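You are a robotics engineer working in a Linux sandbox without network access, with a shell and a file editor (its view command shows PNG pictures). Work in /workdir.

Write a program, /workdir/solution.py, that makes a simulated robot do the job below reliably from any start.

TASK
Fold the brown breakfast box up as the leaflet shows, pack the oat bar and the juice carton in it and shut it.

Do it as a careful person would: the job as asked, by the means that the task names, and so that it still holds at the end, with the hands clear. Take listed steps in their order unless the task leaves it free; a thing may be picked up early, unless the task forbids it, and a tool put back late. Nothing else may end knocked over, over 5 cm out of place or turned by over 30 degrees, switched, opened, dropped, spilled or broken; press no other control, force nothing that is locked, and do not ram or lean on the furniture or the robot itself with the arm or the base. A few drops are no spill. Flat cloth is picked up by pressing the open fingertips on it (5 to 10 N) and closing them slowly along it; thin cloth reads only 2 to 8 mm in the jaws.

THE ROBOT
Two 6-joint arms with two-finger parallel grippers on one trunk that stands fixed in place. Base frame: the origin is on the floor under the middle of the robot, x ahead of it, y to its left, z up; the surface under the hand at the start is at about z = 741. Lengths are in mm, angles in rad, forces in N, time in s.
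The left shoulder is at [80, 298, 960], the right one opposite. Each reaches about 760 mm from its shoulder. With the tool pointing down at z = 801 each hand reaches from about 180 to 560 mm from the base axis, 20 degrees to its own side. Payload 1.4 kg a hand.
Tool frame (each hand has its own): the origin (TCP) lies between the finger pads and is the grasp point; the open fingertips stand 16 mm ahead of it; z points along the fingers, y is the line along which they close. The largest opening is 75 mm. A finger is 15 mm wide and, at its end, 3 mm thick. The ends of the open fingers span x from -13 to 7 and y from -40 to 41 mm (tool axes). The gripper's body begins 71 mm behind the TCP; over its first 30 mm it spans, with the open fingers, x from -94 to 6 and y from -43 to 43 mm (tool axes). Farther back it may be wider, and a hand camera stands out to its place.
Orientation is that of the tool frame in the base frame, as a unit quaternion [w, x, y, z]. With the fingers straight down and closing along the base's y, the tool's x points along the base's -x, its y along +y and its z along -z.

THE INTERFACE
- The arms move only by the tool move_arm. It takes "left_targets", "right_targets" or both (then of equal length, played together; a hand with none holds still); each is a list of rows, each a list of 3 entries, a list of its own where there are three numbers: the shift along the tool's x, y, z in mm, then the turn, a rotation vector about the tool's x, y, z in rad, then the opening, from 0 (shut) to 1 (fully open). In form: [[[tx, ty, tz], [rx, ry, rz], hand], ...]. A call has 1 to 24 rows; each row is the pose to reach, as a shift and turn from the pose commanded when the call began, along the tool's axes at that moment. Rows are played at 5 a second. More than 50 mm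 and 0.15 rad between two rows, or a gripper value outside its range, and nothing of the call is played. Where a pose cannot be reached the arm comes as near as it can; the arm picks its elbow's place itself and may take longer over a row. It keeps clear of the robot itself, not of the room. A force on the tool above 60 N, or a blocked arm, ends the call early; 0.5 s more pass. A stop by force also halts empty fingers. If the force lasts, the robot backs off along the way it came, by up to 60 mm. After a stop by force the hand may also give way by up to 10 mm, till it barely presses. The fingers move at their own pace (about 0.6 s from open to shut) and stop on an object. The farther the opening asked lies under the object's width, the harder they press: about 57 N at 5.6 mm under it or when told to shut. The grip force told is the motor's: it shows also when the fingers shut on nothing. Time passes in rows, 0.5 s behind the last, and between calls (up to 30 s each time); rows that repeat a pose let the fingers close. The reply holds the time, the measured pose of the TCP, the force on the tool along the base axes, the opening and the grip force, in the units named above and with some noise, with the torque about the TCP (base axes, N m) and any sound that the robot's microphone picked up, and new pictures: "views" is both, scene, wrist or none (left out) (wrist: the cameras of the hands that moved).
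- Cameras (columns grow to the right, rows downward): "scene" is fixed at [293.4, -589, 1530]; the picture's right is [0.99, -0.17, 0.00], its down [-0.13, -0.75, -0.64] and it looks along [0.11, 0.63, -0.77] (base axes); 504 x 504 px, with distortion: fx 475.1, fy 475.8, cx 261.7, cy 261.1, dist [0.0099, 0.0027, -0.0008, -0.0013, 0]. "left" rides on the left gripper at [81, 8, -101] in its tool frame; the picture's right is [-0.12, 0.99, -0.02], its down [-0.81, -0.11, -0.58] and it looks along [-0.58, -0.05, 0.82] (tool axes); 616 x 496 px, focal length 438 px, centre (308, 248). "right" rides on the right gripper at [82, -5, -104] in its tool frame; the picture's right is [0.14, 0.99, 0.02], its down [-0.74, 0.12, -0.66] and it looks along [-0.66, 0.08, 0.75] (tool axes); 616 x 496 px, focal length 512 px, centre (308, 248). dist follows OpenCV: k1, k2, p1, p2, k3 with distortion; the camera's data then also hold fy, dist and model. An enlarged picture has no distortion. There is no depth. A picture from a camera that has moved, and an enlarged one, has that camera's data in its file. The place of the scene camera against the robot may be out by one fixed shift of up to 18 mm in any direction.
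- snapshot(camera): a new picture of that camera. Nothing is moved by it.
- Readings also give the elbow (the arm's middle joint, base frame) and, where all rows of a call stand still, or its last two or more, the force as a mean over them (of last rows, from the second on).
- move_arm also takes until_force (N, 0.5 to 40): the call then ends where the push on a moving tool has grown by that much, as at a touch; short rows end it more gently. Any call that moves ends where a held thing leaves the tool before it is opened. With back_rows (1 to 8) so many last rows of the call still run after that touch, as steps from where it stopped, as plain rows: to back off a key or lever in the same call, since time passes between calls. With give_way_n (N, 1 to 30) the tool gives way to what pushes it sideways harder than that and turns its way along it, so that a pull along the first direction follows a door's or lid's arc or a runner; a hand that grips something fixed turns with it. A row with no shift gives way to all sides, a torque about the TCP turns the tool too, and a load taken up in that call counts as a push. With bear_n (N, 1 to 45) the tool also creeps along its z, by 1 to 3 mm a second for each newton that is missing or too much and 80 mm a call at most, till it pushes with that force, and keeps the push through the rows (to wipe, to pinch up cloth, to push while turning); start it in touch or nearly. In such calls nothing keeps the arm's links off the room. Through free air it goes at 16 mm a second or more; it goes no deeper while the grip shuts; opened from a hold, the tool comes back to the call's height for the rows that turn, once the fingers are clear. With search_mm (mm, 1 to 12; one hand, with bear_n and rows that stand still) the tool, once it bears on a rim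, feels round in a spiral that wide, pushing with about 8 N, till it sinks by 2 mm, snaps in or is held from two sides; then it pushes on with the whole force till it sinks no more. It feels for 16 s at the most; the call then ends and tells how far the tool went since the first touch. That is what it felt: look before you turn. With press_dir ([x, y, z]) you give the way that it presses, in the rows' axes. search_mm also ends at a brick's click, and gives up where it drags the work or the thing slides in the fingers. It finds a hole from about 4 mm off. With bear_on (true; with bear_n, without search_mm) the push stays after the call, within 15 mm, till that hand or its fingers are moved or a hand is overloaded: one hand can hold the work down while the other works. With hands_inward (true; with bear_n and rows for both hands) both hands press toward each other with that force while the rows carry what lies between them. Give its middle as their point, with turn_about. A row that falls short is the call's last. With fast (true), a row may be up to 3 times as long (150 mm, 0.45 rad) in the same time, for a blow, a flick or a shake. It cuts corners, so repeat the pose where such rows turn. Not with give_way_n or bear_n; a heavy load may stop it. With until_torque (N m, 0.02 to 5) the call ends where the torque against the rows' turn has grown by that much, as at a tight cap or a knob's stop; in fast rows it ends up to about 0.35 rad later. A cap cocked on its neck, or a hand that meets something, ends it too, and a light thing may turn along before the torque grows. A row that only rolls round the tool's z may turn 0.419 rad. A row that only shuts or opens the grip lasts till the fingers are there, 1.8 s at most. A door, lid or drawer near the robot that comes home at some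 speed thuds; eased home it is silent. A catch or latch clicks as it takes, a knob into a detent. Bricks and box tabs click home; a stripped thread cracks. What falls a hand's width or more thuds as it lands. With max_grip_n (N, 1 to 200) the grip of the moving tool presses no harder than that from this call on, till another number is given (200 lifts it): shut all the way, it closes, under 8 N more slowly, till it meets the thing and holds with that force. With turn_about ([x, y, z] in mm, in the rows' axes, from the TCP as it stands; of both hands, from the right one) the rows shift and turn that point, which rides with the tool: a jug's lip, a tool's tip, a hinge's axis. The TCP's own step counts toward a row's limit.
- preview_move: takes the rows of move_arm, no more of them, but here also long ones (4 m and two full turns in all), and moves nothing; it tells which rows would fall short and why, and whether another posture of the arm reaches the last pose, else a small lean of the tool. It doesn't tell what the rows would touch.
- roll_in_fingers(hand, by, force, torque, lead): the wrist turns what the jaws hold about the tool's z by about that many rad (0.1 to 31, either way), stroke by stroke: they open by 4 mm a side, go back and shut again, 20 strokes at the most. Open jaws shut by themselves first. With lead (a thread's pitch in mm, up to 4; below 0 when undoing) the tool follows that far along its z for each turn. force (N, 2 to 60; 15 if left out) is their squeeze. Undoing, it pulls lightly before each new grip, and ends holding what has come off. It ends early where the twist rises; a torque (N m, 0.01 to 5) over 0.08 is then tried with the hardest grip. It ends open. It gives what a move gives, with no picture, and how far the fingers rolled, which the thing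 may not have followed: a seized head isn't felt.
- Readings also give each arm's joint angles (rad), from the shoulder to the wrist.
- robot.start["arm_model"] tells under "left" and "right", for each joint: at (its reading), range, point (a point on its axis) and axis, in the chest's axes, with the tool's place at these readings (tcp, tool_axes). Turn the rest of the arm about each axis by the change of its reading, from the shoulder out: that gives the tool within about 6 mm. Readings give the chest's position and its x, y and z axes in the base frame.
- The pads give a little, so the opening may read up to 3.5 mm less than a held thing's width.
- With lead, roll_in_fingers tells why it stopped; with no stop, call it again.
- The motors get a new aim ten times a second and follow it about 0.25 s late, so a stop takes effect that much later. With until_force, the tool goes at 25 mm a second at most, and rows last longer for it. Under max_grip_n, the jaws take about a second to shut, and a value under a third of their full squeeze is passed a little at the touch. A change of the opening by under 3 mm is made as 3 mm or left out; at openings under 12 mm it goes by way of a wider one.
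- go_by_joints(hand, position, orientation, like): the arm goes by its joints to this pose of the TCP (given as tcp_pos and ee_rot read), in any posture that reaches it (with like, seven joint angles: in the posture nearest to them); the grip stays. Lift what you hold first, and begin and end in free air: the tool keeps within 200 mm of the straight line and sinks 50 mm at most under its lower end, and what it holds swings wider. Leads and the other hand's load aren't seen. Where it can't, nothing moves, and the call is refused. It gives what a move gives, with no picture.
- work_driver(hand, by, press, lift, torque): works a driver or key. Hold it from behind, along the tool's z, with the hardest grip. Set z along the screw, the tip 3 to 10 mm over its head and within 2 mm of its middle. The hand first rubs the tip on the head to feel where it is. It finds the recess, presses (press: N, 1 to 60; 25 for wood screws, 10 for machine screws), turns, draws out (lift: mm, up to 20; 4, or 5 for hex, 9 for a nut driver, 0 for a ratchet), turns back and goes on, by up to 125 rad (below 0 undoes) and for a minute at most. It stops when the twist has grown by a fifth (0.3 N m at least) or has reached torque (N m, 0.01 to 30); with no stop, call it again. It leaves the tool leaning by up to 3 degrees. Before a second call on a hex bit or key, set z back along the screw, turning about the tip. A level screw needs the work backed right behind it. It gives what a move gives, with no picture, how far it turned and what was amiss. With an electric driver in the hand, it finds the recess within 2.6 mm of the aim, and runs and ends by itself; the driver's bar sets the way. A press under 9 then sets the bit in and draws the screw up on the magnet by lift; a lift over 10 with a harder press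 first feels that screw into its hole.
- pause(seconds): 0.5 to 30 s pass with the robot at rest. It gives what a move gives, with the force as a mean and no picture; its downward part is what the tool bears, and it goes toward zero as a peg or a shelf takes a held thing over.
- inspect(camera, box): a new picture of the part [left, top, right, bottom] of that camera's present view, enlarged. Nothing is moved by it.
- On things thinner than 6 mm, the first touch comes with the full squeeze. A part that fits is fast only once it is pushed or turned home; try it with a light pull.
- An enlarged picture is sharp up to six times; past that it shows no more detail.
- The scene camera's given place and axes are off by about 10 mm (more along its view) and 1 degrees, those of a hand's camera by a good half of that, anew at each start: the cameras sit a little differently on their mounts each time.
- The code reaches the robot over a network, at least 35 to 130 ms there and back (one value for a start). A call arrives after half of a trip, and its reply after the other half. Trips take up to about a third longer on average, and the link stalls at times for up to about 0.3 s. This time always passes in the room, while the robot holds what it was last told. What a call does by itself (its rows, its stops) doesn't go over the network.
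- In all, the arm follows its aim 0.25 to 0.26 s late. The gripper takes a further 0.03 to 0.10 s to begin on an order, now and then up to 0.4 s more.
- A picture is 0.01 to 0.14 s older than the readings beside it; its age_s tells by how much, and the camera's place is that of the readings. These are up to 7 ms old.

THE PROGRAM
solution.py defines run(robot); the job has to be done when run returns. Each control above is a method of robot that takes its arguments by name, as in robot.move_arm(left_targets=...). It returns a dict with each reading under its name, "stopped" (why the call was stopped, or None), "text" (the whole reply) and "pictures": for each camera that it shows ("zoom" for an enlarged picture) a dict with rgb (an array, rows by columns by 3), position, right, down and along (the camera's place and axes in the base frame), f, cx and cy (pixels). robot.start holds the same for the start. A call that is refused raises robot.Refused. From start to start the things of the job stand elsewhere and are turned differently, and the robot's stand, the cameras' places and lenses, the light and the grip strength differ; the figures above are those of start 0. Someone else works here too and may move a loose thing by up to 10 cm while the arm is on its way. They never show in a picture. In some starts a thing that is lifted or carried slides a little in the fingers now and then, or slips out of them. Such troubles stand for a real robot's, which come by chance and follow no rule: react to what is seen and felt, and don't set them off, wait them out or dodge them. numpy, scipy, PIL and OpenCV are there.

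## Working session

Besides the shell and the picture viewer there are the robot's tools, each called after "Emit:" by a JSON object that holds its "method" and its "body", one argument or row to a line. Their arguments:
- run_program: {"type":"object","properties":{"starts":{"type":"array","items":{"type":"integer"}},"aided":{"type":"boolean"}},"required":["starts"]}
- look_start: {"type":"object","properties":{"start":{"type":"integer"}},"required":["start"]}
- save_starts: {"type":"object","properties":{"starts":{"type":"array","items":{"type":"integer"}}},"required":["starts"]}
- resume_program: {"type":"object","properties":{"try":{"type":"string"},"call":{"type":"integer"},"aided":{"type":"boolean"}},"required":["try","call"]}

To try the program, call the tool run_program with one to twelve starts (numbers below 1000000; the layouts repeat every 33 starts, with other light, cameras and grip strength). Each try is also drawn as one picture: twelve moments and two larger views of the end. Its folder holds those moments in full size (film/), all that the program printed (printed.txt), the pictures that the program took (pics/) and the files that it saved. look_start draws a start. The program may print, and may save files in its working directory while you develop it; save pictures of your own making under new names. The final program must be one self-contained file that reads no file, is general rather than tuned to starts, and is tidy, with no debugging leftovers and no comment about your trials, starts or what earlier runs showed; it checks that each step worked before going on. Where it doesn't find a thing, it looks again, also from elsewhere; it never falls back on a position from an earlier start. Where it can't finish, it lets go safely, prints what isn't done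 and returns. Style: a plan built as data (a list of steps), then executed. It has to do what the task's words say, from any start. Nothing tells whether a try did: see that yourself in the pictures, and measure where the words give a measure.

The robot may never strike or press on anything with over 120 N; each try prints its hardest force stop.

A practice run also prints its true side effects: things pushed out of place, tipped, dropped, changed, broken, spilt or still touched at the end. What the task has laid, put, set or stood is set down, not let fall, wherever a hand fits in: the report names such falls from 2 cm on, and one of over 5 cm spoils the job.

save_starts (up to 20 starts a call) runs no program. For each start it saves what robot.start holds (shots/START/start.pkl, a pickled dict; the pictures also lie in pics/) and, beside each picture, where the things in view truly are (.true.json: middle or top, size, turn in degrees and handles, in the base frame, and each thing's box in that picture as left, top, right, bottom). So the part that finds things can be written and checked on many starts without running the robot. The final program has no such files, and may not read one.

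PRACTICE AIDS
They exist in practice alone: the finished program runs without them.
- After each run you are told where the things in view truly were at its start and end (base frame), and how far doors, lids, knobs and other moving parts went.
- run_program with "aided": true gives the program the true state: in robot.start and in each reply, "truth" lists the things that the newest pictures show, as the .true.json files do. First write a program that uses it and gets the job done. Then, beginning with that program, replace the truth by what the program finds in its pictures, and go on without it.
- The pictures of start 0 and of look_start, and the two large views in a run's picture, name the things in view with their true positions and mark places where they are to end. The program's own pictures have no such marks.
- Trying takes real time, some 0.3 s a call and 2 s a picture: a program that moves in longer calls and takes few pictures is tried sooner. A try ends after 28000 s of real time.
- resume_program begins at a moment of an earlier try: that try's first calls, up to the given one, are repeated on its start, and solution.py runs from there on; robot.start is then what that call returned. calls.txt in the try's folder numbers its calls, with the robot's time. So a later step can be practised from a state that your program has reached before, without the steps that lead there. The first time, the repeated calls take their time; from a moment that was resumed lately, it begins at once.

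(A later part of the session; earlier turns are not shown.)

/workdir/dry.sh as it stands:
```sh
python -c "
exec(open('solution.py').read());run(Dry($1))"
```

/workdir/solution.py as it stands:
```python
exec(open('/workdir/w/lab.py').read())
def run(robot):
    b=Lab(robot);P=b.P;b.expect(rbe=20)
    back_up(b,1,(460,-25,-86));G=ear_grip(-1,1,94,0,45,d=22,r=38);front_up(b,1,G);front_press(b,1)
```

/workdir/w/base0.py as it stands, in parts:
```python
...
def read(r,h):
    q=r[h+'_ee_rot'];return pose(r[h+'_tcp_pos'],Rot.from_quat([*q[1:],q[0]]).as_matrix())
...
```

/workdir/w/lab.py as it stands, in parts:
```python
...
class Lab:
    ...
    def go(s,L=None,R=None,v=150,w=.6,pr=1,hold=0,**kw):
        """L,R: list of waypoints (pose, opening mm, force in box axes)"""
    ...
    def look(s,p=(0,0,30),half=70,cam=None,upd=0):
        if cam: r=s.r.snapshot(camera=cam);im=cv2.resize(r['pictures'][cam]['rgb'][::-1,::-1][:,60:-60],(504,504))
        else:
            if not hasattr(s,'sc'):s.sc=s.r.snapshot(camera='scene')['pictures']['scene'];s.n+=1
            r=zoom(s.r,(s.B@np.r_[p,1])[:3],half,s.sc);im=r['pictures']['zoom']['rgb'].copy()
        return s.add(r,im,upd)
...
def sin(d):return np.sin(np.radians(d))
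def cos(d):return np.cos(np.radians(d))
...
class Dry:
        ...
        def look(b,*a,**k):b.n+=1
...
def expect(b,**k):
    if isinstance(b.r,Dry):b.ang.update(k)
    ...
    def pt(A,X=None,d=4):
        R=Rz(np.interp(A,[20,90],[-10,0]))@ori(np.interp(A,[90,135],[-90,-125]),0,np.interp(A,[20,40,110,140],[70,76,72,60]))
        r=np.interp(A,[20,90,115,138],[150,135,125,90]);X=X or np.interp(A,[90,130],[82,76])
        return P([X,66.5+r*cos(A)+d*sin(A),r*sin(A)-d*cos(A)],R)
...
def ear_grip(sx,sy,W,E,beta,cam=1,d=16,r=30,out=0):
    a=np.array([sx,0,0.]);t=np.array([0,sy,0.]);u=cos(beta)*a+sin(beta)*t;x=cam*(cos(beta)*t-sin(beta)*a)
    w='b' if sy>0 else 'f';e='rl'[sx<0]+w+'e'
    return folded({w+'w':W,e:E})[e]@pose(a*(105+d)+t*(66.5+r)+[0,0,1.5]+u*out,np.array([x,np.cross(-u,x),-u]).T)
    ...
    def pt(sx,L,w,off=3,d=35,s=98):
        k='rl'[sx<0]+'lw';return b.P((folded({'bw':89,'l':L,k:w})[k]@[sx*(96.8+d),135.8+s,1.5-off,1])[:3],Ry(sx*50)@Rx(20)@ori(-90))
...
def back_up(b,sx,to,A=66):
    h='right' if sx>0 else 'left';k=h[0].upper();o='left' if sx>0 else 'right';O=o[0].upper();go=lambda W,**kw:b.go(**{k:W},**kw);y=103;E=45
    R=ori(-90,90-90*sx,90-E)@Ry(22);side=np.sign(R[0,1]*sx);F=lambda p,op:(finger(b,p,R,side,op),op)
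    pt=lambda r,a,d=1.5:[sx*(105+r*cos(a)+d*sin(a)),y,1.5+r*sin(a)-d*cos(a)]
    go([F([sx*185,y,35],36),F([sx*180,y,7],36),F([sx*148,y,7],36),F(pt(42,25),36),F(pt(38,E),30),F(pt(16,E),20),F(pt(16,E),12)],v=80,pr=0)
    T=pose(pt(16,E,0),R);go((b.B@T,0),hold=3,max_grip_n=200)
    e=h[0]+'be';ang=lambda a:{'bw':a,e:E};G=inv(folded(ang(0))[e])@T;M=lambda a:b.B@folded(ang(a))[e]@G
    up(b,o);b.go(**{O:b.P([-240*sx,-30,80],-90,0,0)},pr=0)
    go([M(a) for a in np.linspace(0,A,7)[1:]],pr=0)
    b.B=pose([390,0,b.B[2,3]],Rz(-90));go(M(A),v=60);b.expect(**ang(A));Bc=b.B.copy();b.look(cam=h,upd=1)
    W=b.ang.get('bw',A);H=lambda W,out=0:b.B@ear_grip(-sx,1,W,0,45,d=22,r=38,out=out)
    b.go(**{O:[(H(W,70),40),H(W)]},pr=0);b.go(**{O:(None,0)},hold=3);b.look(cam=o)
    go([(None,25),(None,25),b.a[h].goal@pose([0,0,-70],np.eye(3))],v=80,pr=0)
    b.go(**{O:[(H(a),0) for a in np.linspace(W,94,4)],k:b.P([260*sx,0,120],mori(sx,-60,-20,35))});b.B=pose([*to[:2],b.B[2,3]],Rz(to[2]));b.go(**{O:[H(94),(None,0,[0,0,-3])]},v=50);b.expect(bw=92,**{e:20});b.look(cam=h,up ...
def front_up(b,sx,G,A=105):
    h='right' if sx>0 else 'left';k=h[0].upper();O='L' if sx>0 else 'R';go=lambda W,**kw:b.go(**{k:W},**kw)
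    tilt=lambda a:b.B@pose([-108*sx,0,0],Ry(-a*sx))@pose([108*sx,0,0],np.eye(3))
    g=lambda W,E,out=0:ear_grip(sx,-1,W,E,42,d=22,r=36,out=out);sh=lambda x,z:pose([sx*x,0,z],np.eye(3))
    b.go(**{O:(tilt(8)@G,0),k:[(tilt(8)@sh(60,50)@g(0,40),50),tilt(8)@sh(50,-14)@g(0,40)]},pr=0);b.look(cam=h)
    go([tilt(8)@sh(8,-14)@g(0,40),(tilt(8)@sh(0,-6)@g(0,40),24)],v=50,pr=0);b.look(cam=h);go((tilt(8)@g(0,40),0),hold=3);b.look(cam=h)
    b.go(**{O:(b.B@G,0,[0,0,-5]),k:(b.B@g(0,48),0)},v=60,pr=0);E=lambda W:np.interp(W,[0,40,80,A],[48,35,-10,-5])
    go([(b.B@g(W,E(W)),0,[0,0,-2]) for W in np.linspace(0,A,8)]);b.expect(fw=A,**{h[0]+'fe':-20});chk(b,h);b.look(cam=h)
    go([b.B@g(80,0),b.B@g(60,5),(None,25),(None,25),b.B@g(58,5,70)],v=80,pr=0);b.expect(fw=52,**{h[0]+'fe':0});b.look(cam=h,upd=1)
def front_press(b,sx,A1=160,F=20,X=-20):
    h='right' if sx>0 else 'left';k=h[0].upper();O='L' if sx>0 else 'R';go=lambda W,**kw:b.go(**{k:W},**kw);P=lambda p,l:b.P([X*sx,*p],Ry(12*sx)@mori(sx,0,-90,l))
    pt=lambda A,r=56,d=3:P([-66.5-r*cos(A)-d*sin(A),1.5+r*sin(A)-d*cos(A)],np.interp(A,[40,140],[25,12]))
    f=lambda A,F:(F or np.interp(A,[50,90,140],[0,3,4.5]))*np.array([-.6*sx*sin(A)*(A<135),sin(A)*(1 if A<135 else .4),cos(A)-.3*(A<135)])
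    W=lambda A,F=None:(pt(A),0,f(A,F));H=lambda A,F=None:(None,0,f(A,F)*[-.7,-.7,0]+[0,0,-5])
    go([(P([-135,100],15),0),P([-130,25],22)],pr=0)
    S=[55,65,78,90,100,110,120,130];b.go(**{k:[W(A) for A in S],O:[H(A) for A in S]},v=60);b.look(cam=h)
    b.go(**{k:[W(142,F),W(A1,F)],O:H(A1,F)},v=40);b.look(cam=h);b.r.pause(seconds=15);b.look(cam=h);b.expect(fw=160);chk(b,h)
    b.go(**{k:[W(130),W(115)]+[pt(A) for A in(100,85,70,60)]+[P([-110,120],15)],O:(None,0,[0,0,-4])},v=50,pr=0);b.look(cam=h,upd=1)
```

Emit:
{"method": "resume_program", "body": {
  "try": "024_start6",
  "call": 20,
  "aided": true
}}

```text
start 6: the program crashed; ended at 49 s after 7 calls; force stops 0; side effects: togo right back ear is still touched; picture: runs/060_start6/film.png
truly, at the start (base frame, mm): brown breakfast box middle [405.0, 51.0, 734.0], turned -86.0 degrees; oat bar middle [398.0, 422.0, 742.0], turned -111.0 degrees; brown breakfast box inside top [409.0, 51.0, 735.0], turned -86.0 degrees; juice carton middle [639.0, -189.0, 748.0], turned -176.0 degrees; brown breakfast box left front ear middle [297.0, 179.0, 734.0], turned to -0.0 degrees (shut 90.0, open 0.0); brown breakfast box left outer wall middle [396.0, 194.0, 734.0], turned to 0.0 degrees (shut 90.0, open 0.0); brown breakfast box left wall top middle [393.0, 231.0, 734.0], turned to 0.0 degrees (shut 90.0, open 0.0); brown breakfast box left inner wall middle [391.0, 269.0, 734.0], turned to 0.0 degrees (shut 90.0, open 0.0); brown breakfast box front wall middle [304.0, 45.0, 734.0], turned to 0.0 degrees (shut 90.0, open 0.0); brown breakfast box left back ear middle [496.0, 192.0, 734.0], turned to 0.0 degrees (shut 90.0, open 0.0); brown breakfast box back wall middle [506.0, 57.0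, 734.0], turned to -0.0 degrees (shut 90.0, open 0.0); brown breakfast box right inner wall middle [418.0, -167.0, 734.0], turned to 0.0 degrees (shut 90.0, open 0.0); brown breakfast box right front ear middle [314.0, -90.0, 734.0], turned to -0.0 degrees (shut 90.0, open 0.0); brown breakfast box right outer wall middle [414.0, -92.0, 734.0], turned to 0.0 degrees (shut 90.0, open 0.0); brown breakfast box right wall top middle [416.0, -130.0, 734.0], turned to 0.0 degrees (shut 90.0, open 0.0); brown breakfast box left lid wing middle [598.0, 186.0, 734.0], turned to 0.0 degrees (shut 90.0, open 0.0)
truly, at the end (base frame, mm): brown breakfast box middle [389.0, 11.0, 735.0], turned -92.0 degrees; oat bar middle [398.0, 422.0, 742.0], turned -111.0 degrees; brown breakfast box inside top [393.0, 11.0, 736.0], turned -92.0 degrees; juice carton middle [639.0, -189.0, 748.0], turned -176.0 degrees; brown breakfast box right back ear middle [447.0, -119.0, 774.0], turned to 41.8 degrees (shut 90.0, open 0.0); brown breakfast box right outer wall middle [384.0, -132.0, 735.0], turned to 0.1 degrees (shut 90.0, open 0.0); brown breakfast box right wall top middle [383.0, -170.0, 735.0], turned to -0.0 degrees (shut 90.0, open 0.0); brown breakfast box right lid wing middle [510.0, -117.0, 857.0], turned to 0.0 degrees (shut 90.0, open 0.0); brown breakfast box right inner wall middle [381.0, -207.0, 735.0], turned to 0.0 degrees (shut 90.0, open 0.0); brown breakfast box left inner wall middle [396.0, 229.0, 735.0], turned to 0.0 degrees (shut 90.0, open 0.0); brown breakfast box left front ear middle [294.0, 149.0, 735.0], turned to 0.5 degrees (shut 90.0, open 0.0); brown breakfast box back wall middle [470.0, 8.0, 767.0], turned to 63.5 degrees (shut 90.0, open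 0.0); brown breakfast box left wall top middle [395.0, 192.0, 735.0], turned to 0.0 degrees (shut 90.0, open 0.0); brown breakfast box left outer wall middle [394.0, 154.0, 735.0], turned to 0.0 degrees (shut 90.0, open 0.0); brown breakfast box lid middle [513.0, 6.0, 856.0], turned to -0.1 degrees (shut 90.0, open 0.0); brown breakfast box right front ear middle [284.0, -121.0, 734.0], turned to 0.0 degrees (shut 90.0, open 0.0)
truly, parts that move: brown breakfast box left front ear turns from 90 (shut) to 0 (open) degrees: -0 at the start, -0 to 0.5 on the way, 0.5 at the end; brown breakfast box left outer wall turns from 90 (shut) to 0 (open) degrees: 0 at the start, 0 to 0 on the way, 0 at the end; brown breakfast box left wall top turns from 90 (shut) to 0 (open) degrees: 0 at the start, 0 to 0 on the way, 0 at the end; brown breakfast box left inner wall turns from 90 (shut) to 0 (open) degrees: 0 at the start, 0 to 0 on the way, 0 at the end; brown breakfast box front wall turns from 90 (shut) to 0 (open) degrees: 0 at the start, 0 to 0 on the way, 0 at the end; brown breakfast box left back ear turns from 90 (shut) to 0 (open) degrees: 0 at the start, 0 to 0 on the way, 0 at the end; brown breakfast box back wall turns from 90 (shut) to 0 (open) degrees: -0 at the start, -0 to 63.6 on the way, 63.5 at the end; brown breakfast box right inner wall turns from 90 (shut) to 0 (open) degrees: 0 at the start, 0 to 0 on the way, 0 at the end
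resumed (np.float64(0.7999999999999545), '/workdir/runs/024_start6/state.pkl')
2 r [116.3 103.   12.8] err [ 1.2 -0.9 -1. ] f [-0.6 -0.4 -0.5] op 2.2
6 r [116.3  71.   39.4] err [-4.7 -8.1 -2.5] f [ 0.4  1.4 -0.8] op 2.2
   # 7  box [-10.9  -1.1   1. ] -2.2 t1 bw=64 rbe=42
Traceback (most recent call last):
  File "solution.py", line 4, in run
    back_up(b,1,(460,-25,-86));G=ear_grip(-1,1,94,0,45,d=22,r=38);front_up(b,1,G);front_press(b,1)
    ~~~~~~~^^^^^^^^^^^^^^^^^^^
  File "<string>", line 458, in back_up
  File "<string>", line 81, in go
  File "<string>", line 26, in solve
RuntimeError: limit left [464.5 194.1 812.4] [-0.1  1.2  1.   1.5  1.   1.1]
```

View /workdir/w/m.png

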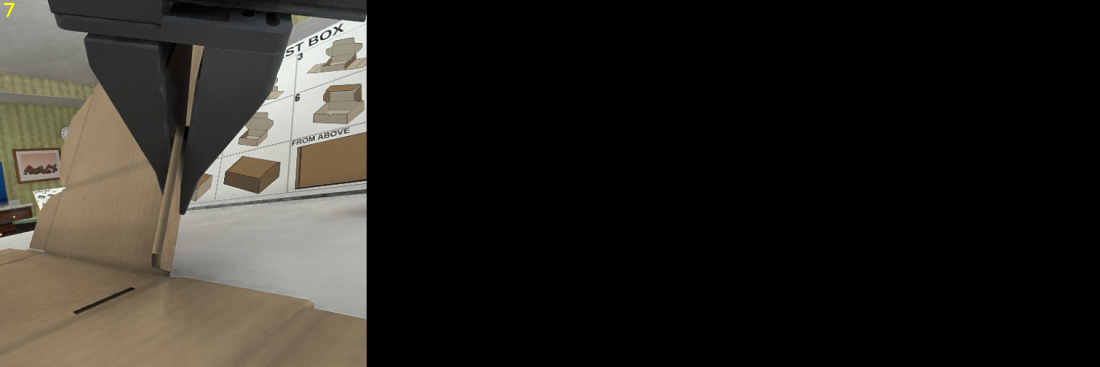

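```bash
cd /workdir; sed -i 's/b.B=pose(\[390,0,b.B\[2,3\]\],Rz(-90));go(M(A),v=60)/b.B=pose([390,-25*sx,b.B[2,3]],Rz(-90+12*sx));go(M(A),v=60)/' w/lab.py; sh dry.sh "'024',20" 2>&1 | grep -i "err\|clear"
```

```text
(no output)
```

Emit:
{"method": "resume_program", "body": {
  "try": "024_start6",
  "call": 20,
  "aided": true
}}

```text
start 6: the program crashed; ended at 72 s after 20 calls; force stops 0; side effects: togo right front ear is still touched; togo left back ear is still touched; togo left inner is still touched; picture: runs/061_start6/film.png
truly, at the start (base frame, mm): brown breakfast box middle [405.0, 51.0, 734.0], turned -86.0 degrees; oat bar middle [398.0, 422.0, 742.0], turned -111.0 degrees; brown breakfast box inside top [409.0, 51.0, 735.0], turned -86.0 degrees; juice carton middle [639.0, -189.0, 748.0], turned -176.0 degrees; brown breakfast box left front ear middle [297.0, 179.0, 734.0], turned to -0.0 degrees (shut 90.0, open 0.0); brown breakfast box left outer wall middle [396.0, 194.0, 734.0], turned to 0.0 degrees (shut 90.0, open 0.0); brown breakfast box left wall top middle [393.0, 231.0, 734.0], turned to 0.0 degrees (shut 90.0, open 0.0); brown breakfast box left inner wall middle [391.0, 269.0, 734.0], turned to 0.0 degrees (shut 90.0, open 0.0); brown breakfast box front wall middle [304.0, 45.0, 734.0], turned to 0.0 degrees (shut 90.0, open 0.0); brown breakfast box left back ear middle [496.0, 192.0, 734.0], turned to 0.0 degrees (shut 90.0, open 0.0); brown breakfast box back wall middle [506.0, 57.0, 734.0], turned to -0.0 degrees (shut 90.0, open 0.0); brown breakfast box right inner wall middle [418.0, -167.0, 734.0], turned to 0.0 degrees (shut 90.0, open 0.0); brown breakfast box right front ear middle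 [314.0, -90.0, 734.0], turned to -0.0 degrees (shut 90.0, open 0.0); brown breakfast box right outer wall middle [414.0, -92.0, 734.0], turned to 0.0 degrees (shut 90.0, open 0.0); brown breakfast box right wall top middle [416.0, -130.0, 734.0], turned to 0.0 degrees (shut 90.0, open 0.0); brown breakfast box left lid wing middle [598.0, 186.0, 734.0], turned to 0.0 degrees (shut 90.0, open 0.0)
truly, at the end (base frame, mm): brown breakfast box middle [434.0, -22.0, 754.0], turned -92.0 degrees; oat bar middle [398.0, 422.0, 742.0], turned -111.0 degrees; brown breakfast box inside top [438.0, -21.0, 756.0], turned -92.0 degrees; juice carton middle [639.0, -189.0, 748.0], turned -176.0 degrees; brown breakfast box right front ear middle [329.0, -142.0, 787.0], turned to 40.5 degrees (shut 90.0, open 0.0); brown breakfast box left back ear middle [503.0, 114.0, 772.0], turned to 2.9 degrees (shut 90.0, open 0.0); brown breakfast box left outer wall middle [440.0, 121.0, 739.0], turned to 0.5 degrees (shut 90.0, open 0.0); brown breakfast box left wall top middle [441.0, 158.0, 735.0], turned to 2.7 degrees (shut 90.0, open 0.0); brown breakfast box left lid wing middle [502.0, 113.0, 875.0], turned to 0.0 degrees (shut 90.0, open 0.0); brown breakfast box right outer wall middle [429.0, -164.0, 770.0], turned to -0.2 degrees (shut 90.0, open 0.0); brown breakfast box left inner wall middle [443.0, 195.0, 734.0], turned to 2.8 degrees (shut 90.0, open 0.0); brown breakfast box right wall top middle [427.0, -201.0, 774.0], turned to -0.0 degrees (shut 90.0, open 0.0); brown breakfast box right inner wall middle [426.0, -238.0, 778.0], turned to 0.0 degrees (shut 90.0, open 0.0); brown breakfast box front wall middle [333.0, -18.0, 753.0], turned to -2.2 degrees (shut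 90.0, open 0.0); brown breakfast box back wall middle [500.0, -20.0, 789.0], turned to 91.6 degrees (shut 90.0, open 0.0); brown breakfast box right back ear middle [483.0, -152.0, 802.0], turned to 22.5 degrees (shut 90.0, open 0.0)
truly, parts that move: brown breakfast box left front ear turns from 90 (shut) to 0 (open) degrees: -0 at the start, -0 to 0.6 on the way, 0.6 at the end; brown breakfast box left outer wall turns from 90 (shut) to 0 (open) degrees: 0 at the start, 0 to 1.9 on the way, 0.5 at the end; brown breakfast box left wall top turns from 90 (shut) to 0 (open) degrees: 0 at the start, 0 to 2.8 on the way, 2.7 at the end; brown breakfast box left inner wall turns from 90 (shut) to 0 (open) degrees: 0 at the start, 0 to 2.8 on the way, 2.8 at the end; brown breakfast box front wall turns from 90 (shut) to 0 (open) degrees: 0 at the start, -2.2 to 0 on the way, -2.2 at the end; brown breakfast box left back ear turns from 90 (shut) to 0 (open) degrees: 0 at the start, -0.2 to 4.6 on the way, 2.9 at the end; brown breakfast box back wall turns from 90 (shut) to 0 (open) degrees: -0 at the start, -0 to 91.6 on the way, 91.6 at the end; brown breakfast box right inner wall turns from 90 (shut) to 0 (open) degrees: 0 at the start, 0 to 0 on the way, 0 at the end
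resumed (np.float64(0.7999999999999545), '/workdir/runs/024_start6/state.pkl')
2 r [116.3 103.   12.8] err [ 1.2 -0.9 -1. ] f [-0.6 -0.4 -0.5] op 2.2
6 r [116.3  71.   39.4] err [-5.6 -4.8  0.2] f [ 0.   1.4 -2.3] op 2.2
   # 7  box [-14.6   6.9   2. ] -4.9 t2 bw=63 rbe=39
9 l [-127.    83.8   35.3] err [ 0.4 -3.1 -4.8] f [-0.9 -0.8  1.1] op 2.2
   # 10  box [ 0.5 -0.9  2. ] -1.3 t1 lbe=2
12 l [-127.    63.8   39.4] err [-1.6 -9.9 -1.4] f [ 2.1  2.1 -1.2] op 2.2
12 r [260.  -0. 120.] err [ 0.  -0.7 -4. ] f [ 0.5 -0.3  1.8] op 25.1
13 l [-127.    63.8   39.4] err [-0.9 -8.8 -6.1] f [ 1.   1.2 -3.9] op 2.2
   # 14  box [ -4.2 -16.9   1. ] -4.0 t1 bw=90 lbe=4 rbe=22
   CLEAR 15 arm 321 [28, 28] body 9
   # 16  box [  1.8 -10.2  22. ] -2.4 t7 low=2 lwt=3
   CLEAR 17 arm 282 [28, 28] body 11
   # 18  box [-0.6 -9.3 21. ] -2.3 t7 bw=92 lbe=3 liw=2 rfe=20
   CLEAR 19 arm 293 [28, 28] body 9
19 r [ 117.4 -102.5   47.5] err [-0.9 -0.5 -0.9] f [-0.1  0.2 -0.8] op 2.2
   # 20  box [-0.4 -8.7 20. ] -2.1 t6 fw=-2 rfe=40
Traceback (most recent call last):
  File "solution.py", line 4, in run
    back_up(b,1,(460,-25,-86));G=ear_grip(-1,1,94,0,45,d=22,r=38);front_up(b,1,G);front_press(b,1)
                                                                  ~~~~~~~~^^^^^^^
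  File "<string>", line 467, in front_up
  File "<string>", line 81, in go
  File "<string>", line 26, in solve
RuntimeError: limit right [ 340.4 -141.7  750.3] [ 0.3  0.7  2.9 -1.5  1.3  0.8]
```

View /workdir/w/m.png

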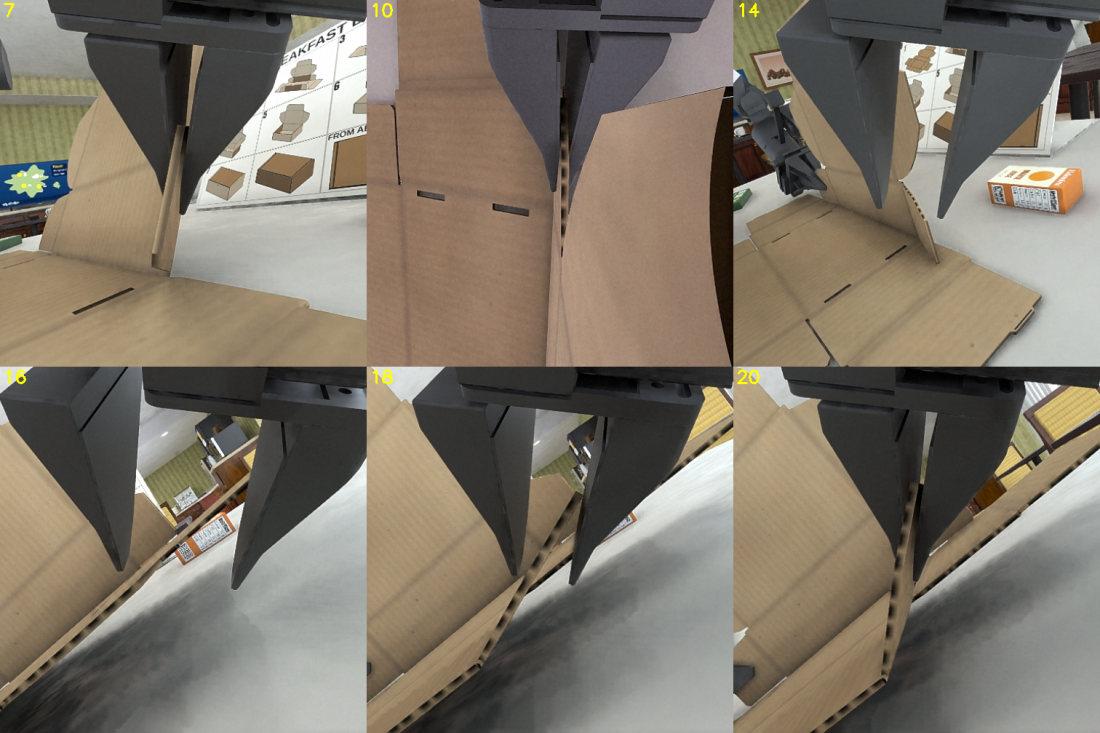

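```bash
cd /workdir; python - <<'E'
s=open('w/lab.py').read()
s=s.replace("b.go(**{O:[H(94),(None,0,[0,0,-3])]},v=50);","b.go(**{O:H(94)},v=50);a=b.a[o];a.trim=a.des-a.q;b.go(**{O:[H(94),(None,0,[0,0,-3])]});")
s=s.replace("def front_up(b,sx,G,A=105):\n","def front_up(b,sx,A=105):\n    G=inv(b.B)@b.a['left' if sx>0 else 'right'].goal\n").replace("g(0,48)","g(0,52)").replace("[48,35,-10,-5]","[52,35,-10,-5]")
open('w/lab.py','w').write(s)
E
cat > solution.py <<'E'
exec(open('/workdir/w/lab.py').read())
def run(robot):
    b=Lab(robot);P=b.P;b.expect(rbe=20)
    back_up(b,1,(475,-25,-83));b.pics=[];front_up(b,1);front_press(b,1)
E
sh dry.sh "'024',20" 2>&1 | grep -i "err\|clear"
```

```text
(no output)
```

Emit:
{"method": "resume_program", "body": {
  "try": "024_start6",
  "call": 20,
  "aided": true
}}

```text
start 6: the program ran to its end; ended at 117 s after 37 calls; force stops 0; side effects: togo left back ear is still touched; picture: runs/062_start6/film.png
truly, at the start (base frame, mm): brown breakfast box middle [405.0, 51.0, 734.0], turned -86.0 degrees; oat bar middle [398.0, 422.0, 742.0], turned -111.0 degrees; brown breakfast box inside top [409.0, 51.0, 735.0], turned -86.0 degrees; juice carton middle [639.0, -189.0, 748.0], turned -176.0 degrees; brown breakfast box left front ear middle [297.0, 179.0, 734.0], turned to -0.0 degrees (shut 90.0, open 0.0); brown breakfast box left outer wall middle [396.0, 194.0, 734.0], turned to 0.0 degrees (shut 90.0, open 0.0); brown breakfast box left wall top middle [393.0, 231.0, 734.0], turned to 0.0 degrees (shut 90.0, open 0.0); brown breakfast box left inner wall middle [391.0, 269.0, 734.0], turned to 0.0 degrees (shut 90.0, open 0.0); brown breakfast box front wall middle [304.0, 45.0, 734.0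], turned to 0.0 degrees (shut 90.0, open 0.0); brown breakfast box left back ear middle [496.0, 192.0, 734.0], turned to 0.0 degrees (shut 90.0, open 0.0); brown breakfast box back wall middle [506.0, 57.0, 734.0], turned to -0.0 degrees (shut 90.0, open 0.0); brown breakfast box right inner wall middle [418.0, -167.0, 734.0], turned to 0.0 degrees (shut 90.0, open 0.0); brown breakfast box right front ear middle [314.0, -90.0, 734.0], turned to -0.0 degrees (shut 90.0, open 0.0); brown breakfast box right outer wall middle [414.0, -92.0, 734.0], turned to 0.0 degrees (shut 90.0, open 0.0); brown breakfast box right wall top middle [416.0, -130.0, 734.0], turned to 0.0 degrees (shut 90.0, open 0.0); brown breakfast box left lid wing middle [598.0, 186.0, 734.0], turned to 0.0 degrees (shut 90.0, open 0.0)
truly, at the end (base frame, mm): brown breakfast box middle [483.0, -24.0, 734.0], turned -80.0 degrees; brown breakfast box inside top [487.0, -23.0, 736.0], turned -80.0 degrees; juice carton middle [639.0, -189.0, 748.0], turned -176.0 degrees; brown breakfast box left back ear middle [524.0, 120.0, 767.0], turned to -1.6 degrees (shut 90.0, open 0.0); brown breakfast box left outer wall middle [457.0, 117.0, 734.0], turned to 0.2 degrees (shut 90.0, open 0.0); brown breakfast box left wall top middle [451.0, 154.0, 734.0], turned to 1.1 degrees (shut 90.0, open 0.0); brown breakfast box left lid wing middle [521.0, 108.0, 869.0], turned to 0.0 degrees (shut 90.0, open 0.0); brown breakfast box left inner wall middle [444.0, 191.0, 735.0], turned to 0.2 degrees (shut 90.0, open 0.0); brown breakfast box front wall middle [400.0, -39.0, 764.0], turned to 59.9 degrees (shut 90.0, open 0.0); brown breakfast box left front ear middle [377.0, 94.0, 763.0], turned to 1.0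 degrees (shut 90.0, open 0.0); brown breakfast box back wall middle [547.0, -13.0, 769.0], turned to 92.5 degrees (shut 90.0, open 0.0); brown breakfast box lid middle [542.0, -13.0, 868.0], turned to -0.1 degrees (shut 90.0, open 0.0); brown breakfast box tuck flap middle [539.0, -14.0, 964.0], turned to 0.0 degrees (shut 90.0, open 0.0); brown breakfast box right front ear middle [428.0, -171.0, 765.0], turned to 7.8 degrees (shut 90.0, open 0.0); brown breakfast box right lid wing middle [564.0, -134.0, 869.0], turned to 0.0 degrees (shut 90.0, open 0.0); brown breakfast box right back ear middle [559.0, -145.0, 767.0], turned to 22.5 degrees (shut 90.0, open 0.0)
truly, parts that move: brown breakfast box left front ear turns from 90 (shut) to 0 (open) degrees: -0 at the start, -0 to 1.4 on the way, 1 at the end; brown breakfast box left outer wall turns from 90 (shut) to 0 (open) degrees: 0 at the start, 0 to 1.4 on the way, 0.2 at the end; brown breakfast box left wall top turns from 90 (shut) to 0 (open) degrees: 0 at the start, 0 to 3.4 on the way, 1.1 at the end; brown breakfast box left inner wall turns from 90 (shut) to 0 (open) degrees: 0 at the start, 0 to 2.4 on the way, 0.2 at the end; brown breakfast box front wall turns from 90 (shut) to 0 (open) degrees: 0 at the start, -1.1 to 114.8 on the way, 59.9 at the end; brown breakfast box left back ear turns from 90 (shut) to 0 (open) degrees: 0 at the start, -1.6 to 12.3 on the way, -1.6 at the end; brown breakfast box back wall turns from 90 (shut) to 0 (open) degrees: -0 at the start, -0 to 94.5 on the way, 92.5 at the end; brown breakfast box right inner wall turns from 90 (shut) to 0 (open) degrees: 0 at the start, 0 to 0 on the way, -0 at the end
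resumed (np.float64(0.7999999999999545), '/workdir/runs/024_start6/state.pkl')
2 r [116.3 103.   12.8] err [ 1.8 -1.1 -1.2] f [-0.9 -0.2 -1. ] op 2.2
6 r [116.3  71.   39.4] err [-6.1 -5.2  0.1] f [ 0.1  1.5 -2.3] op 2.2
   # 7  box [-16.3   8.8   3. ] -5.9 t2 bw=63 rbe=38
9 l [-127.    83.9   35.3] err [ 0.9 -1.8 -4.4] f [-1.  -0.8  1. ] op 2.2
   # 10  box [ 0.8 -0.4  2. ] -1.4 t1 lbe=2
12 l [-127.    63.8   39.4] err [ -1.  -10.2  -0.9] f [ 2.   2.5 -1.1] op 2.2
12 r [260.  -0. 120.] err [-0.2 -0.8 -4.5] f [ 0.8 -0.4  2.5] op 25.1
13 l [-127.    63.8   39.4] err [-0.6 -6.3 -1.6] f [ 0.6  0.9 -0.4] op 2.2
14 l [-127.    63.8   39.4] err [-0.9 -3.9 -6.7] f [ 0.7  1.3 -2.7] op 2.2
   # 15  box [-11.1 -21.2   1. ] -9.3 t0 bw=91 lbe=10
   CLEAR 16 arm 324 [28, 28] body 12
   # 17  box [-0.   1.8 18. ] -0.6 t6 bw=93 lwt=3
   CLEAR 18 arm 286 [28, 28] body 12
   # 19  box [-5.6  4.7 17. ] -1.2 t6 liw=2 rfe=12
   CLEAR 20 arm 293 [28, 28] body 14
20 r [ 117.4 -102.5   47.5] err [ 2.   0.1 -2.1] f [ 0.1 -0.6  0.7] op 2.2
   # 21  box [-5.7  6.7 15. ] -1.1 t5 bw=94 rfe=43
   CLEAR 22 arm 287 [28, 28] body 8
   CLEAR 23 arm 281 [28, 28] body 7
24 r [126.9 -59.   36.8] err [ 1.4 -2.  -2.6] f [-1.  -0.3 -2.6] op 2.2
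   # 25  box [-7.8  4.   0. ] -1.4 t0 bw=92 lbe=12 liw=0 lwt=1 rbe=23 rfe=-3
   # 27  box [-5.7  1.   0. ] -1.4 t0 rfe=9
30 l [-124.    61.1   39.4] err [-3.9 -2.  -8.4] f [ 2.4 -1.3 -4.1] op 2.2
30 r [-20.  -32.8  46.3] err [-4.3 -7.  -1.3] f [-0.8  3.8 -3.2] op 0.0
   # 31  box [ 7.  13.6  1. ] 6.8 t1 fw=115 lbe=6 row=-3
32 l [-124.    61.1   39.4] err [-5.1 -0.8 -8.3] f [ 1.1 -1.1 -3.7] op 2.2
32 r [-20.  -14.9  23.5] err [ 22.8 -34.6 -24.3] f [  0.8   3.4 -12.7] op 0.0
   # 33  box [11.3 27.3  0. ] 13.0 t0 fw=108 lbe=-1
   # 34  box [11.3 27.3  0. ] 13.0 t0
   # 36  box [11.1 29.6  0. ] 13.8 t0 fw=60
```

View /workdir/w/m.png

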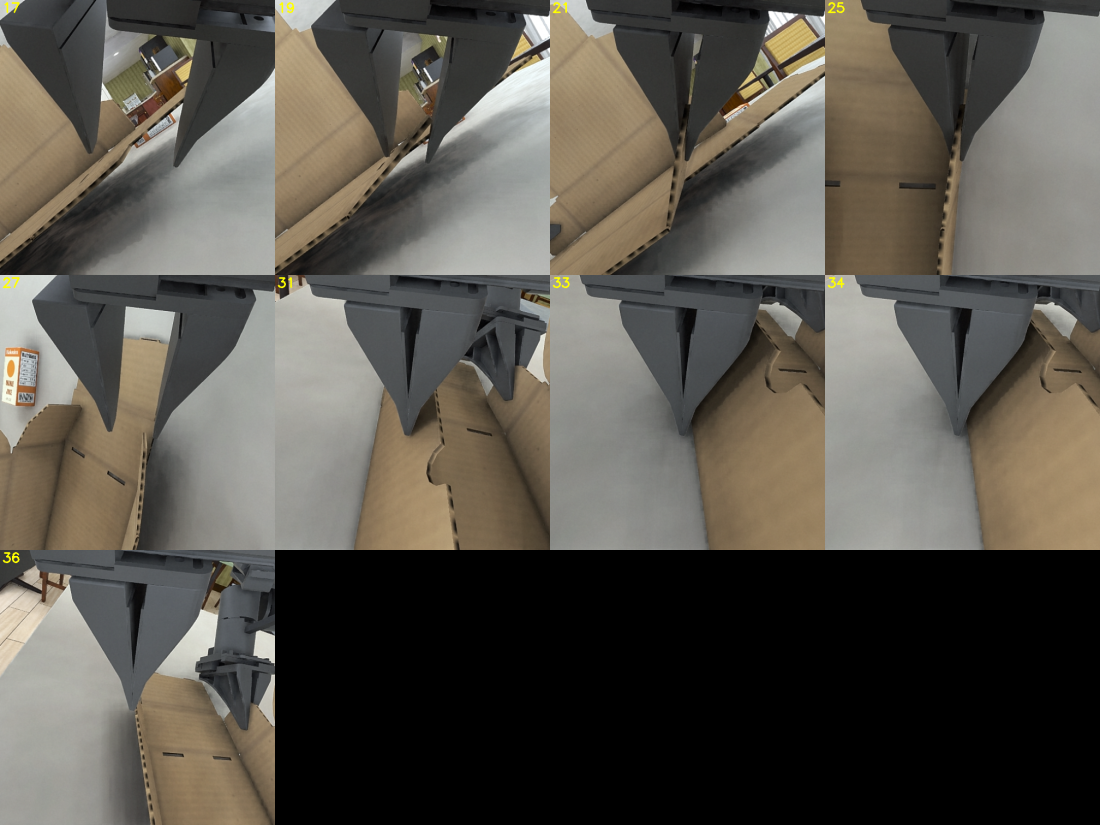

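```bash
cd /workdir; python - <<'E'
s=open('w/lab.py').read()
s=s.replace("ear_grip(-sx,1,W,0,45,d=22,r=38,out=out)","ear_grip(-sx,1,W,0,46,d=-13,r=33,out=out)").replace("[(H(W,70),40),H(W)]","[(H(W,95),40),H(W)]")
s=s.replace("b.go(**{O:[H(94),(None,0,[0,0,-3])]});","b.go(**{O:[H(94),(None,0,[0,0,-1])]});")
s=s.replace("""    f=lambda A,F:(F or np.interp(A,[50,90,140],[0,3,4.5]))*np.array([-.6*sx*sin(A)*(A<135),sin(A)*(1 if A<135 else .4),cos(A)-.3*(A<135)])
    W=lambda A,F=None:(pt(A),0,f(A,F));H=lambda A,F=None:(None,0,f(A,F)*[-.7,-.7,0]+[0,0,-5])""","""    f=lambda A,F:(F or np.interp(A,[50,90,140],[0,3.5,6]))*np.array([0,sin(min(A,150)),cos(min(A,150))])
    W=lambda A,F=None:(pt(A),0,f(A,F));H=lambda A,F=None:(None,0,[0,-max(0,f(A,F)@[0,1,.4*(A>90)]-.5),-1])""")
s=s.replace("S=[55,65,78,90,100,110,120,130];","S=[55,65,78,90,100,110,120,130,138];").replace("b.go(**{k:[W(142,F),W(A1,F)],O:H(A1,F)},v=40)","b.go(**{k:[W(142,10),W(150,F),W(A1,F)],O:[H(142,10),H(A1,F)]},v=40)").replace("def front_press(b,sx,A1=160,F=20,X=-20)","def front_press(b,sx,A1=160,F=20,X=-35)").replace("O:(None,0,[0,0,-4])},v=50,pr=0);b.look(cam=h,upd=1)","O:[H(130),H(110),H(70),H(50)]},v=50,pr=0);b.look(cam=h,upd=1)").replace("O:(b.B@G,0,[0,0,-5])","O:(b.B@G,0,[0,0,-2])")
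open('w/lab.py','w').write(s)
E
sh dry.sh "'024',20" 2>&1 | grep -i "err\|clear\|lw"
```

```text
RuntimeError: limit left [449.   81.6 764.1] [0.1 0.9 1.8 0.4 0.7 2.1]
```

Emit:
{"method": "resume_program", "body": {
  "try": "024_start6",
  "call": 20,
  "aided": true
}}

```text
start 6: the program ran to its end; ended at 117 s after 37 calls; force stops 0; side effects: togo back is still touched; togo left dust is still touched; togo left back ear is still touched; picture: runs/063_start6/film.png
truly, at the start (base frame, mm): brown breakfast box middle [405.0, 51.0, 734.0], turned -86.0 degrees; oat bar middle [398.0, 422.0, 742.0], turned -111.0 degrees; brown breakfast box inside top [409.0, 51.0, 735.0], turned -86.0 degrees; juice carton middle [639.0, -189.0, 748.0], turned -176.0 degrees; brown breakfast box left front ear middle [297.0, 179.0, 734.0], turned to -0.0 degrees (shut 90.0, open 0.0); brown breakfast box left outer wall middle [396.0, 194.0, 734.0], turned to 0.0 degrees (shut 90.0, open 0.0); brown breakfast box left wall top middle [393.0, 231.0, 734.0], turned to 0.0 degrees (shut 90.0, open 0.0); brown breakfast box left inner wall middle [391.0, 269.0, 734.0], turned to 0.0 degrees (shut 90.0, open 0.0); brown breakfast box front wall middle [304.0, 45.0, 734.0], turned to 0.0 degrees (shut 90.0, open 0.0); brown breakfast box left back ear middle [496.0, 192.0, 734.0], turned to 0.0 degrees (shut 90.0, open 0.0); brown breakfast box back wall middle [506.0, 57.0, 734.0], turned to -0.0 degrees (shut 90.0, open 0.0); brown breakfast box right inner wall middle [418.0, -167.0, 734.0], turned to 0.0 degrees (shut 90.0, open 0.0); brown breakfast box right front ear middle [314.0, -90.0, 734.0], turned to -0.0 degrees (shut 90.0, open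 0.0); brown breakfast box right outer wall middle [414.0, -92.0, 734.0], turned to 0.0 degrees (shut 90.0, open 0.0); brown breakfast box right wall top middle [416.0, -130.0, 734.0], turned to 0.0 degrees (shut 90.0, open 0.0); brown breakfast box left lid wing middle [598.0, 186.0, 734.0], turned to 0.0 degrees (shut 90.0, open 0.0)
truly, at the end (base frame, mm): brown breakfast box middle [484.0, -31.0, 734.0], turned -83.0 degrees; oat bar middle [398.0, 422.0, 742.0], turned -111.0 degrees; brown breakfast box inside top [488.0, -31.0, 736.0], turned -83.0 degrees; juice carton middle [639.0, -189.0, 748.0], turned -176.0 degrees; brown breakfast box left back ear middle [529.0, 111.0, 767.0], turned to -0.3 degrees (shut 90.0, open 0.0); brown breakfast box left outer wall middle [465.0, 111.0, 734.0], turned to 0.0 degrees (shut 90.0, open 0.0); brown breakfast box left lid wing middle [515.0, 97.0, 867.0], turned to 5.5 degrees (shut 90.0, open 0.0); brown breakfast box left wall top middle [461.0, 148.0, 734.0], turned to 1.2 degrees (shut 90.0, open 0.0); brown breakfast box back wall middle [546.0, -23.0, 769.0], turned to 95.4 degrees (shut 90.0, open 0.0); brown breakfast box front wall middle [422.0, -39.0, 768.0], turned to 96.9 degrees (shut 90.0, open 0.0); brown breakfast box left inner wall middle [456.0, 185.0, 735.0], turned to 0.8 degrees (shut 90.0, open 0.0); brown breakfast box left front ear middle [385.0, 84.0, 769.0], turned to -43.3 degrees (shut 90.0, open 0.0); brown breakfast box lid middle [533.0, -25.0, 867.0], turned to 3.9 degrees (shut 90.0, open 0.0); brown breakfast box tuck flap middle [518.0, -27.0, 961.0], turned to -1.5 degrees (shut 90.0, open 0.0); brown breakfast box right front ear middle [417.0, -167.0, 769.0], turned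 to -43.3 degrees (shut 90.0, open 0.0); brown breakfast box right lid wing middle [548.0, -147.0, 868.0], turned to 0.0 degrees (shut 90.0, open 0.0)
truly, parts that move: brown breakfast box left front ear turns from 90 (shut) to 0 (open) degrees: -0 at the start, -76.3 to 1.3 on the way, -43.3 at the end; brown breakfast box left outer wall turns from 90 (shut) to 0 (open) degrees: 0 at the start, -0.9 to 2 on the way, 0 at the end; brown breakfast box left wall top turns from 90 (shut) to 0 (open) degrees: 0 at the start, 0 to 4.9 on the way, 1.2 at the end; brown breakfast box left inner wall turns from 90 (shut) to 0 (open) degrees: 0 at the start, 0 to 0.8 on the way, 0.8 at the end; brown breakfast box front wall turns from 90 (shut) to 0 (open) degrees: 0 at the start, 0 to 161.9 on the way, 96.9 at the end; brown breakfast box left back ear turns from 90 (shut) to 0 (open) degrees: 0 at the start, -0.8 to 2.2 on the way, -0.3 at the end; brown breakfast box back wall turns from 90 (shut) to 0 (open) degrees: -0 at the start, -0 to 95.5 on the way, 95.4 at the end; brown breakfast box right inner wall turns from 90 (shut) to 0 (open) degrees: 0 at the start, 0 to 0 on the way, 0 at the end
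resumed (np.float64(0.7999999999999545), '/workdir/runs/024_start6/state.pkl')
2 r [116.3 103.   12.8] err [ 1.8 -1.1 -1.2] f [-0.9 -0.2 -1. ] op 2.2
6 r [116.3  71.   39.4] err [-5.6 -4.8  0.3] f [ 0.1  1.4 -2. ] op 2.2
   # 7  box [-15.    9.1   3. ] -5.4 t2 bw=63 rbe=39
9 l [-92.   81.5  30.9] err [-0.5  0.3  0.8] f [ 0.4 -0.8 -0.7] op 2.4
   # 10  box [ 4.5 -2.1  1. ] -1.1 t0 l=3 lbe=2 llw=5
12 l [-92.   64.2  34.4] err [-0.2 -8.7  2.1] f [ 2.2  2.2 -2. ] op 2.4
12 r [260.   0. 120.] err [-0.2 -0.4 -4.1] f [ 0.6 -0.5  2.1] op 25.1
13 l [-92.   64.2  34.4] err [ 1.2 -9.6  0.8] f [ 1.3  2.2 -1.6] op 2.4
14 l [-92.   64.2  34.4] err [ 0.9 -6.5  0.6] f [ 2.3  3.8 -3.6] op 2.4
   # 15  box [ 7.3 -9.8  0. ] -1.2 t0 bw=91
   # 17  box [ 2.5 12.9 20. ] 1.4 t7 bw=94 lbe=0 low=2 lwt=5
   # 19  box [ 0.7 15.  19. ] 0.9 t7 rfe=19
20 r [ 117.4 -102.5   47.5] err [ 0.4 -2.  -2.7] f [ 0.7 -0.8  1.4] op 2.2
   # 21  box [ 0.8 15.8 18. ] 0.7 t7 rfe=41
24 r [126.9 -59.   36.8] err [-0.1 17.9 12.3] f [ 0.8 -2.4 -2.7] op 2.2
   # 25  box [ 0.4 17.4  1. ] 2.4 t0 lwt=1 rbe=22 rfe=-7
   # 27  box [-0.4 13.9  1. ] 1.2 t0 fw=48 rfe=2
   CLEAR 30 arm 13 [21, 10] body 109
30 l [-99.1  60.1  34.4] err [0.2 3.3 3.3] f [ 1.7  0.6 -3. ] op 2.4
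30 r [-35.  -26.9  41.2] err [ 0.3 -2.9 -1.4] f [ 0.2  4.1 -4.5] op 0.0
   # 31  box [0.1 1.  0. ] 0.3 t0 fw=136 low=-1 rfe=-2
   CLEAR 32 arm 6 [21, 10] body 219
32 l [-99.1  60.1  34.4] err [0.1 4.9 2.3] f [ 1.1 -0.8 -2.4] op 2.4
32 r [-35.  -14.9  23.5] err [ 0.4 -5.8  6.2] f [ -0.7  12.3 -21.1] op 0.0
   # 33  box [-0.2  3.4  0. ] 0.1 t0 bw=96 fw=146 lfe=-19 rfe=-20
   # 34  box [-0.1  3.8  0. ] 0.1 t0 fw=162 lfe=-76 rbe=20 rfe=-76
   CLEAR 35 arm 8 [21, 10] body 132
   # 36  box [0.2 4.  0. ] 0.3 t0 fw=97 lfe=-43 rfe=-43
```

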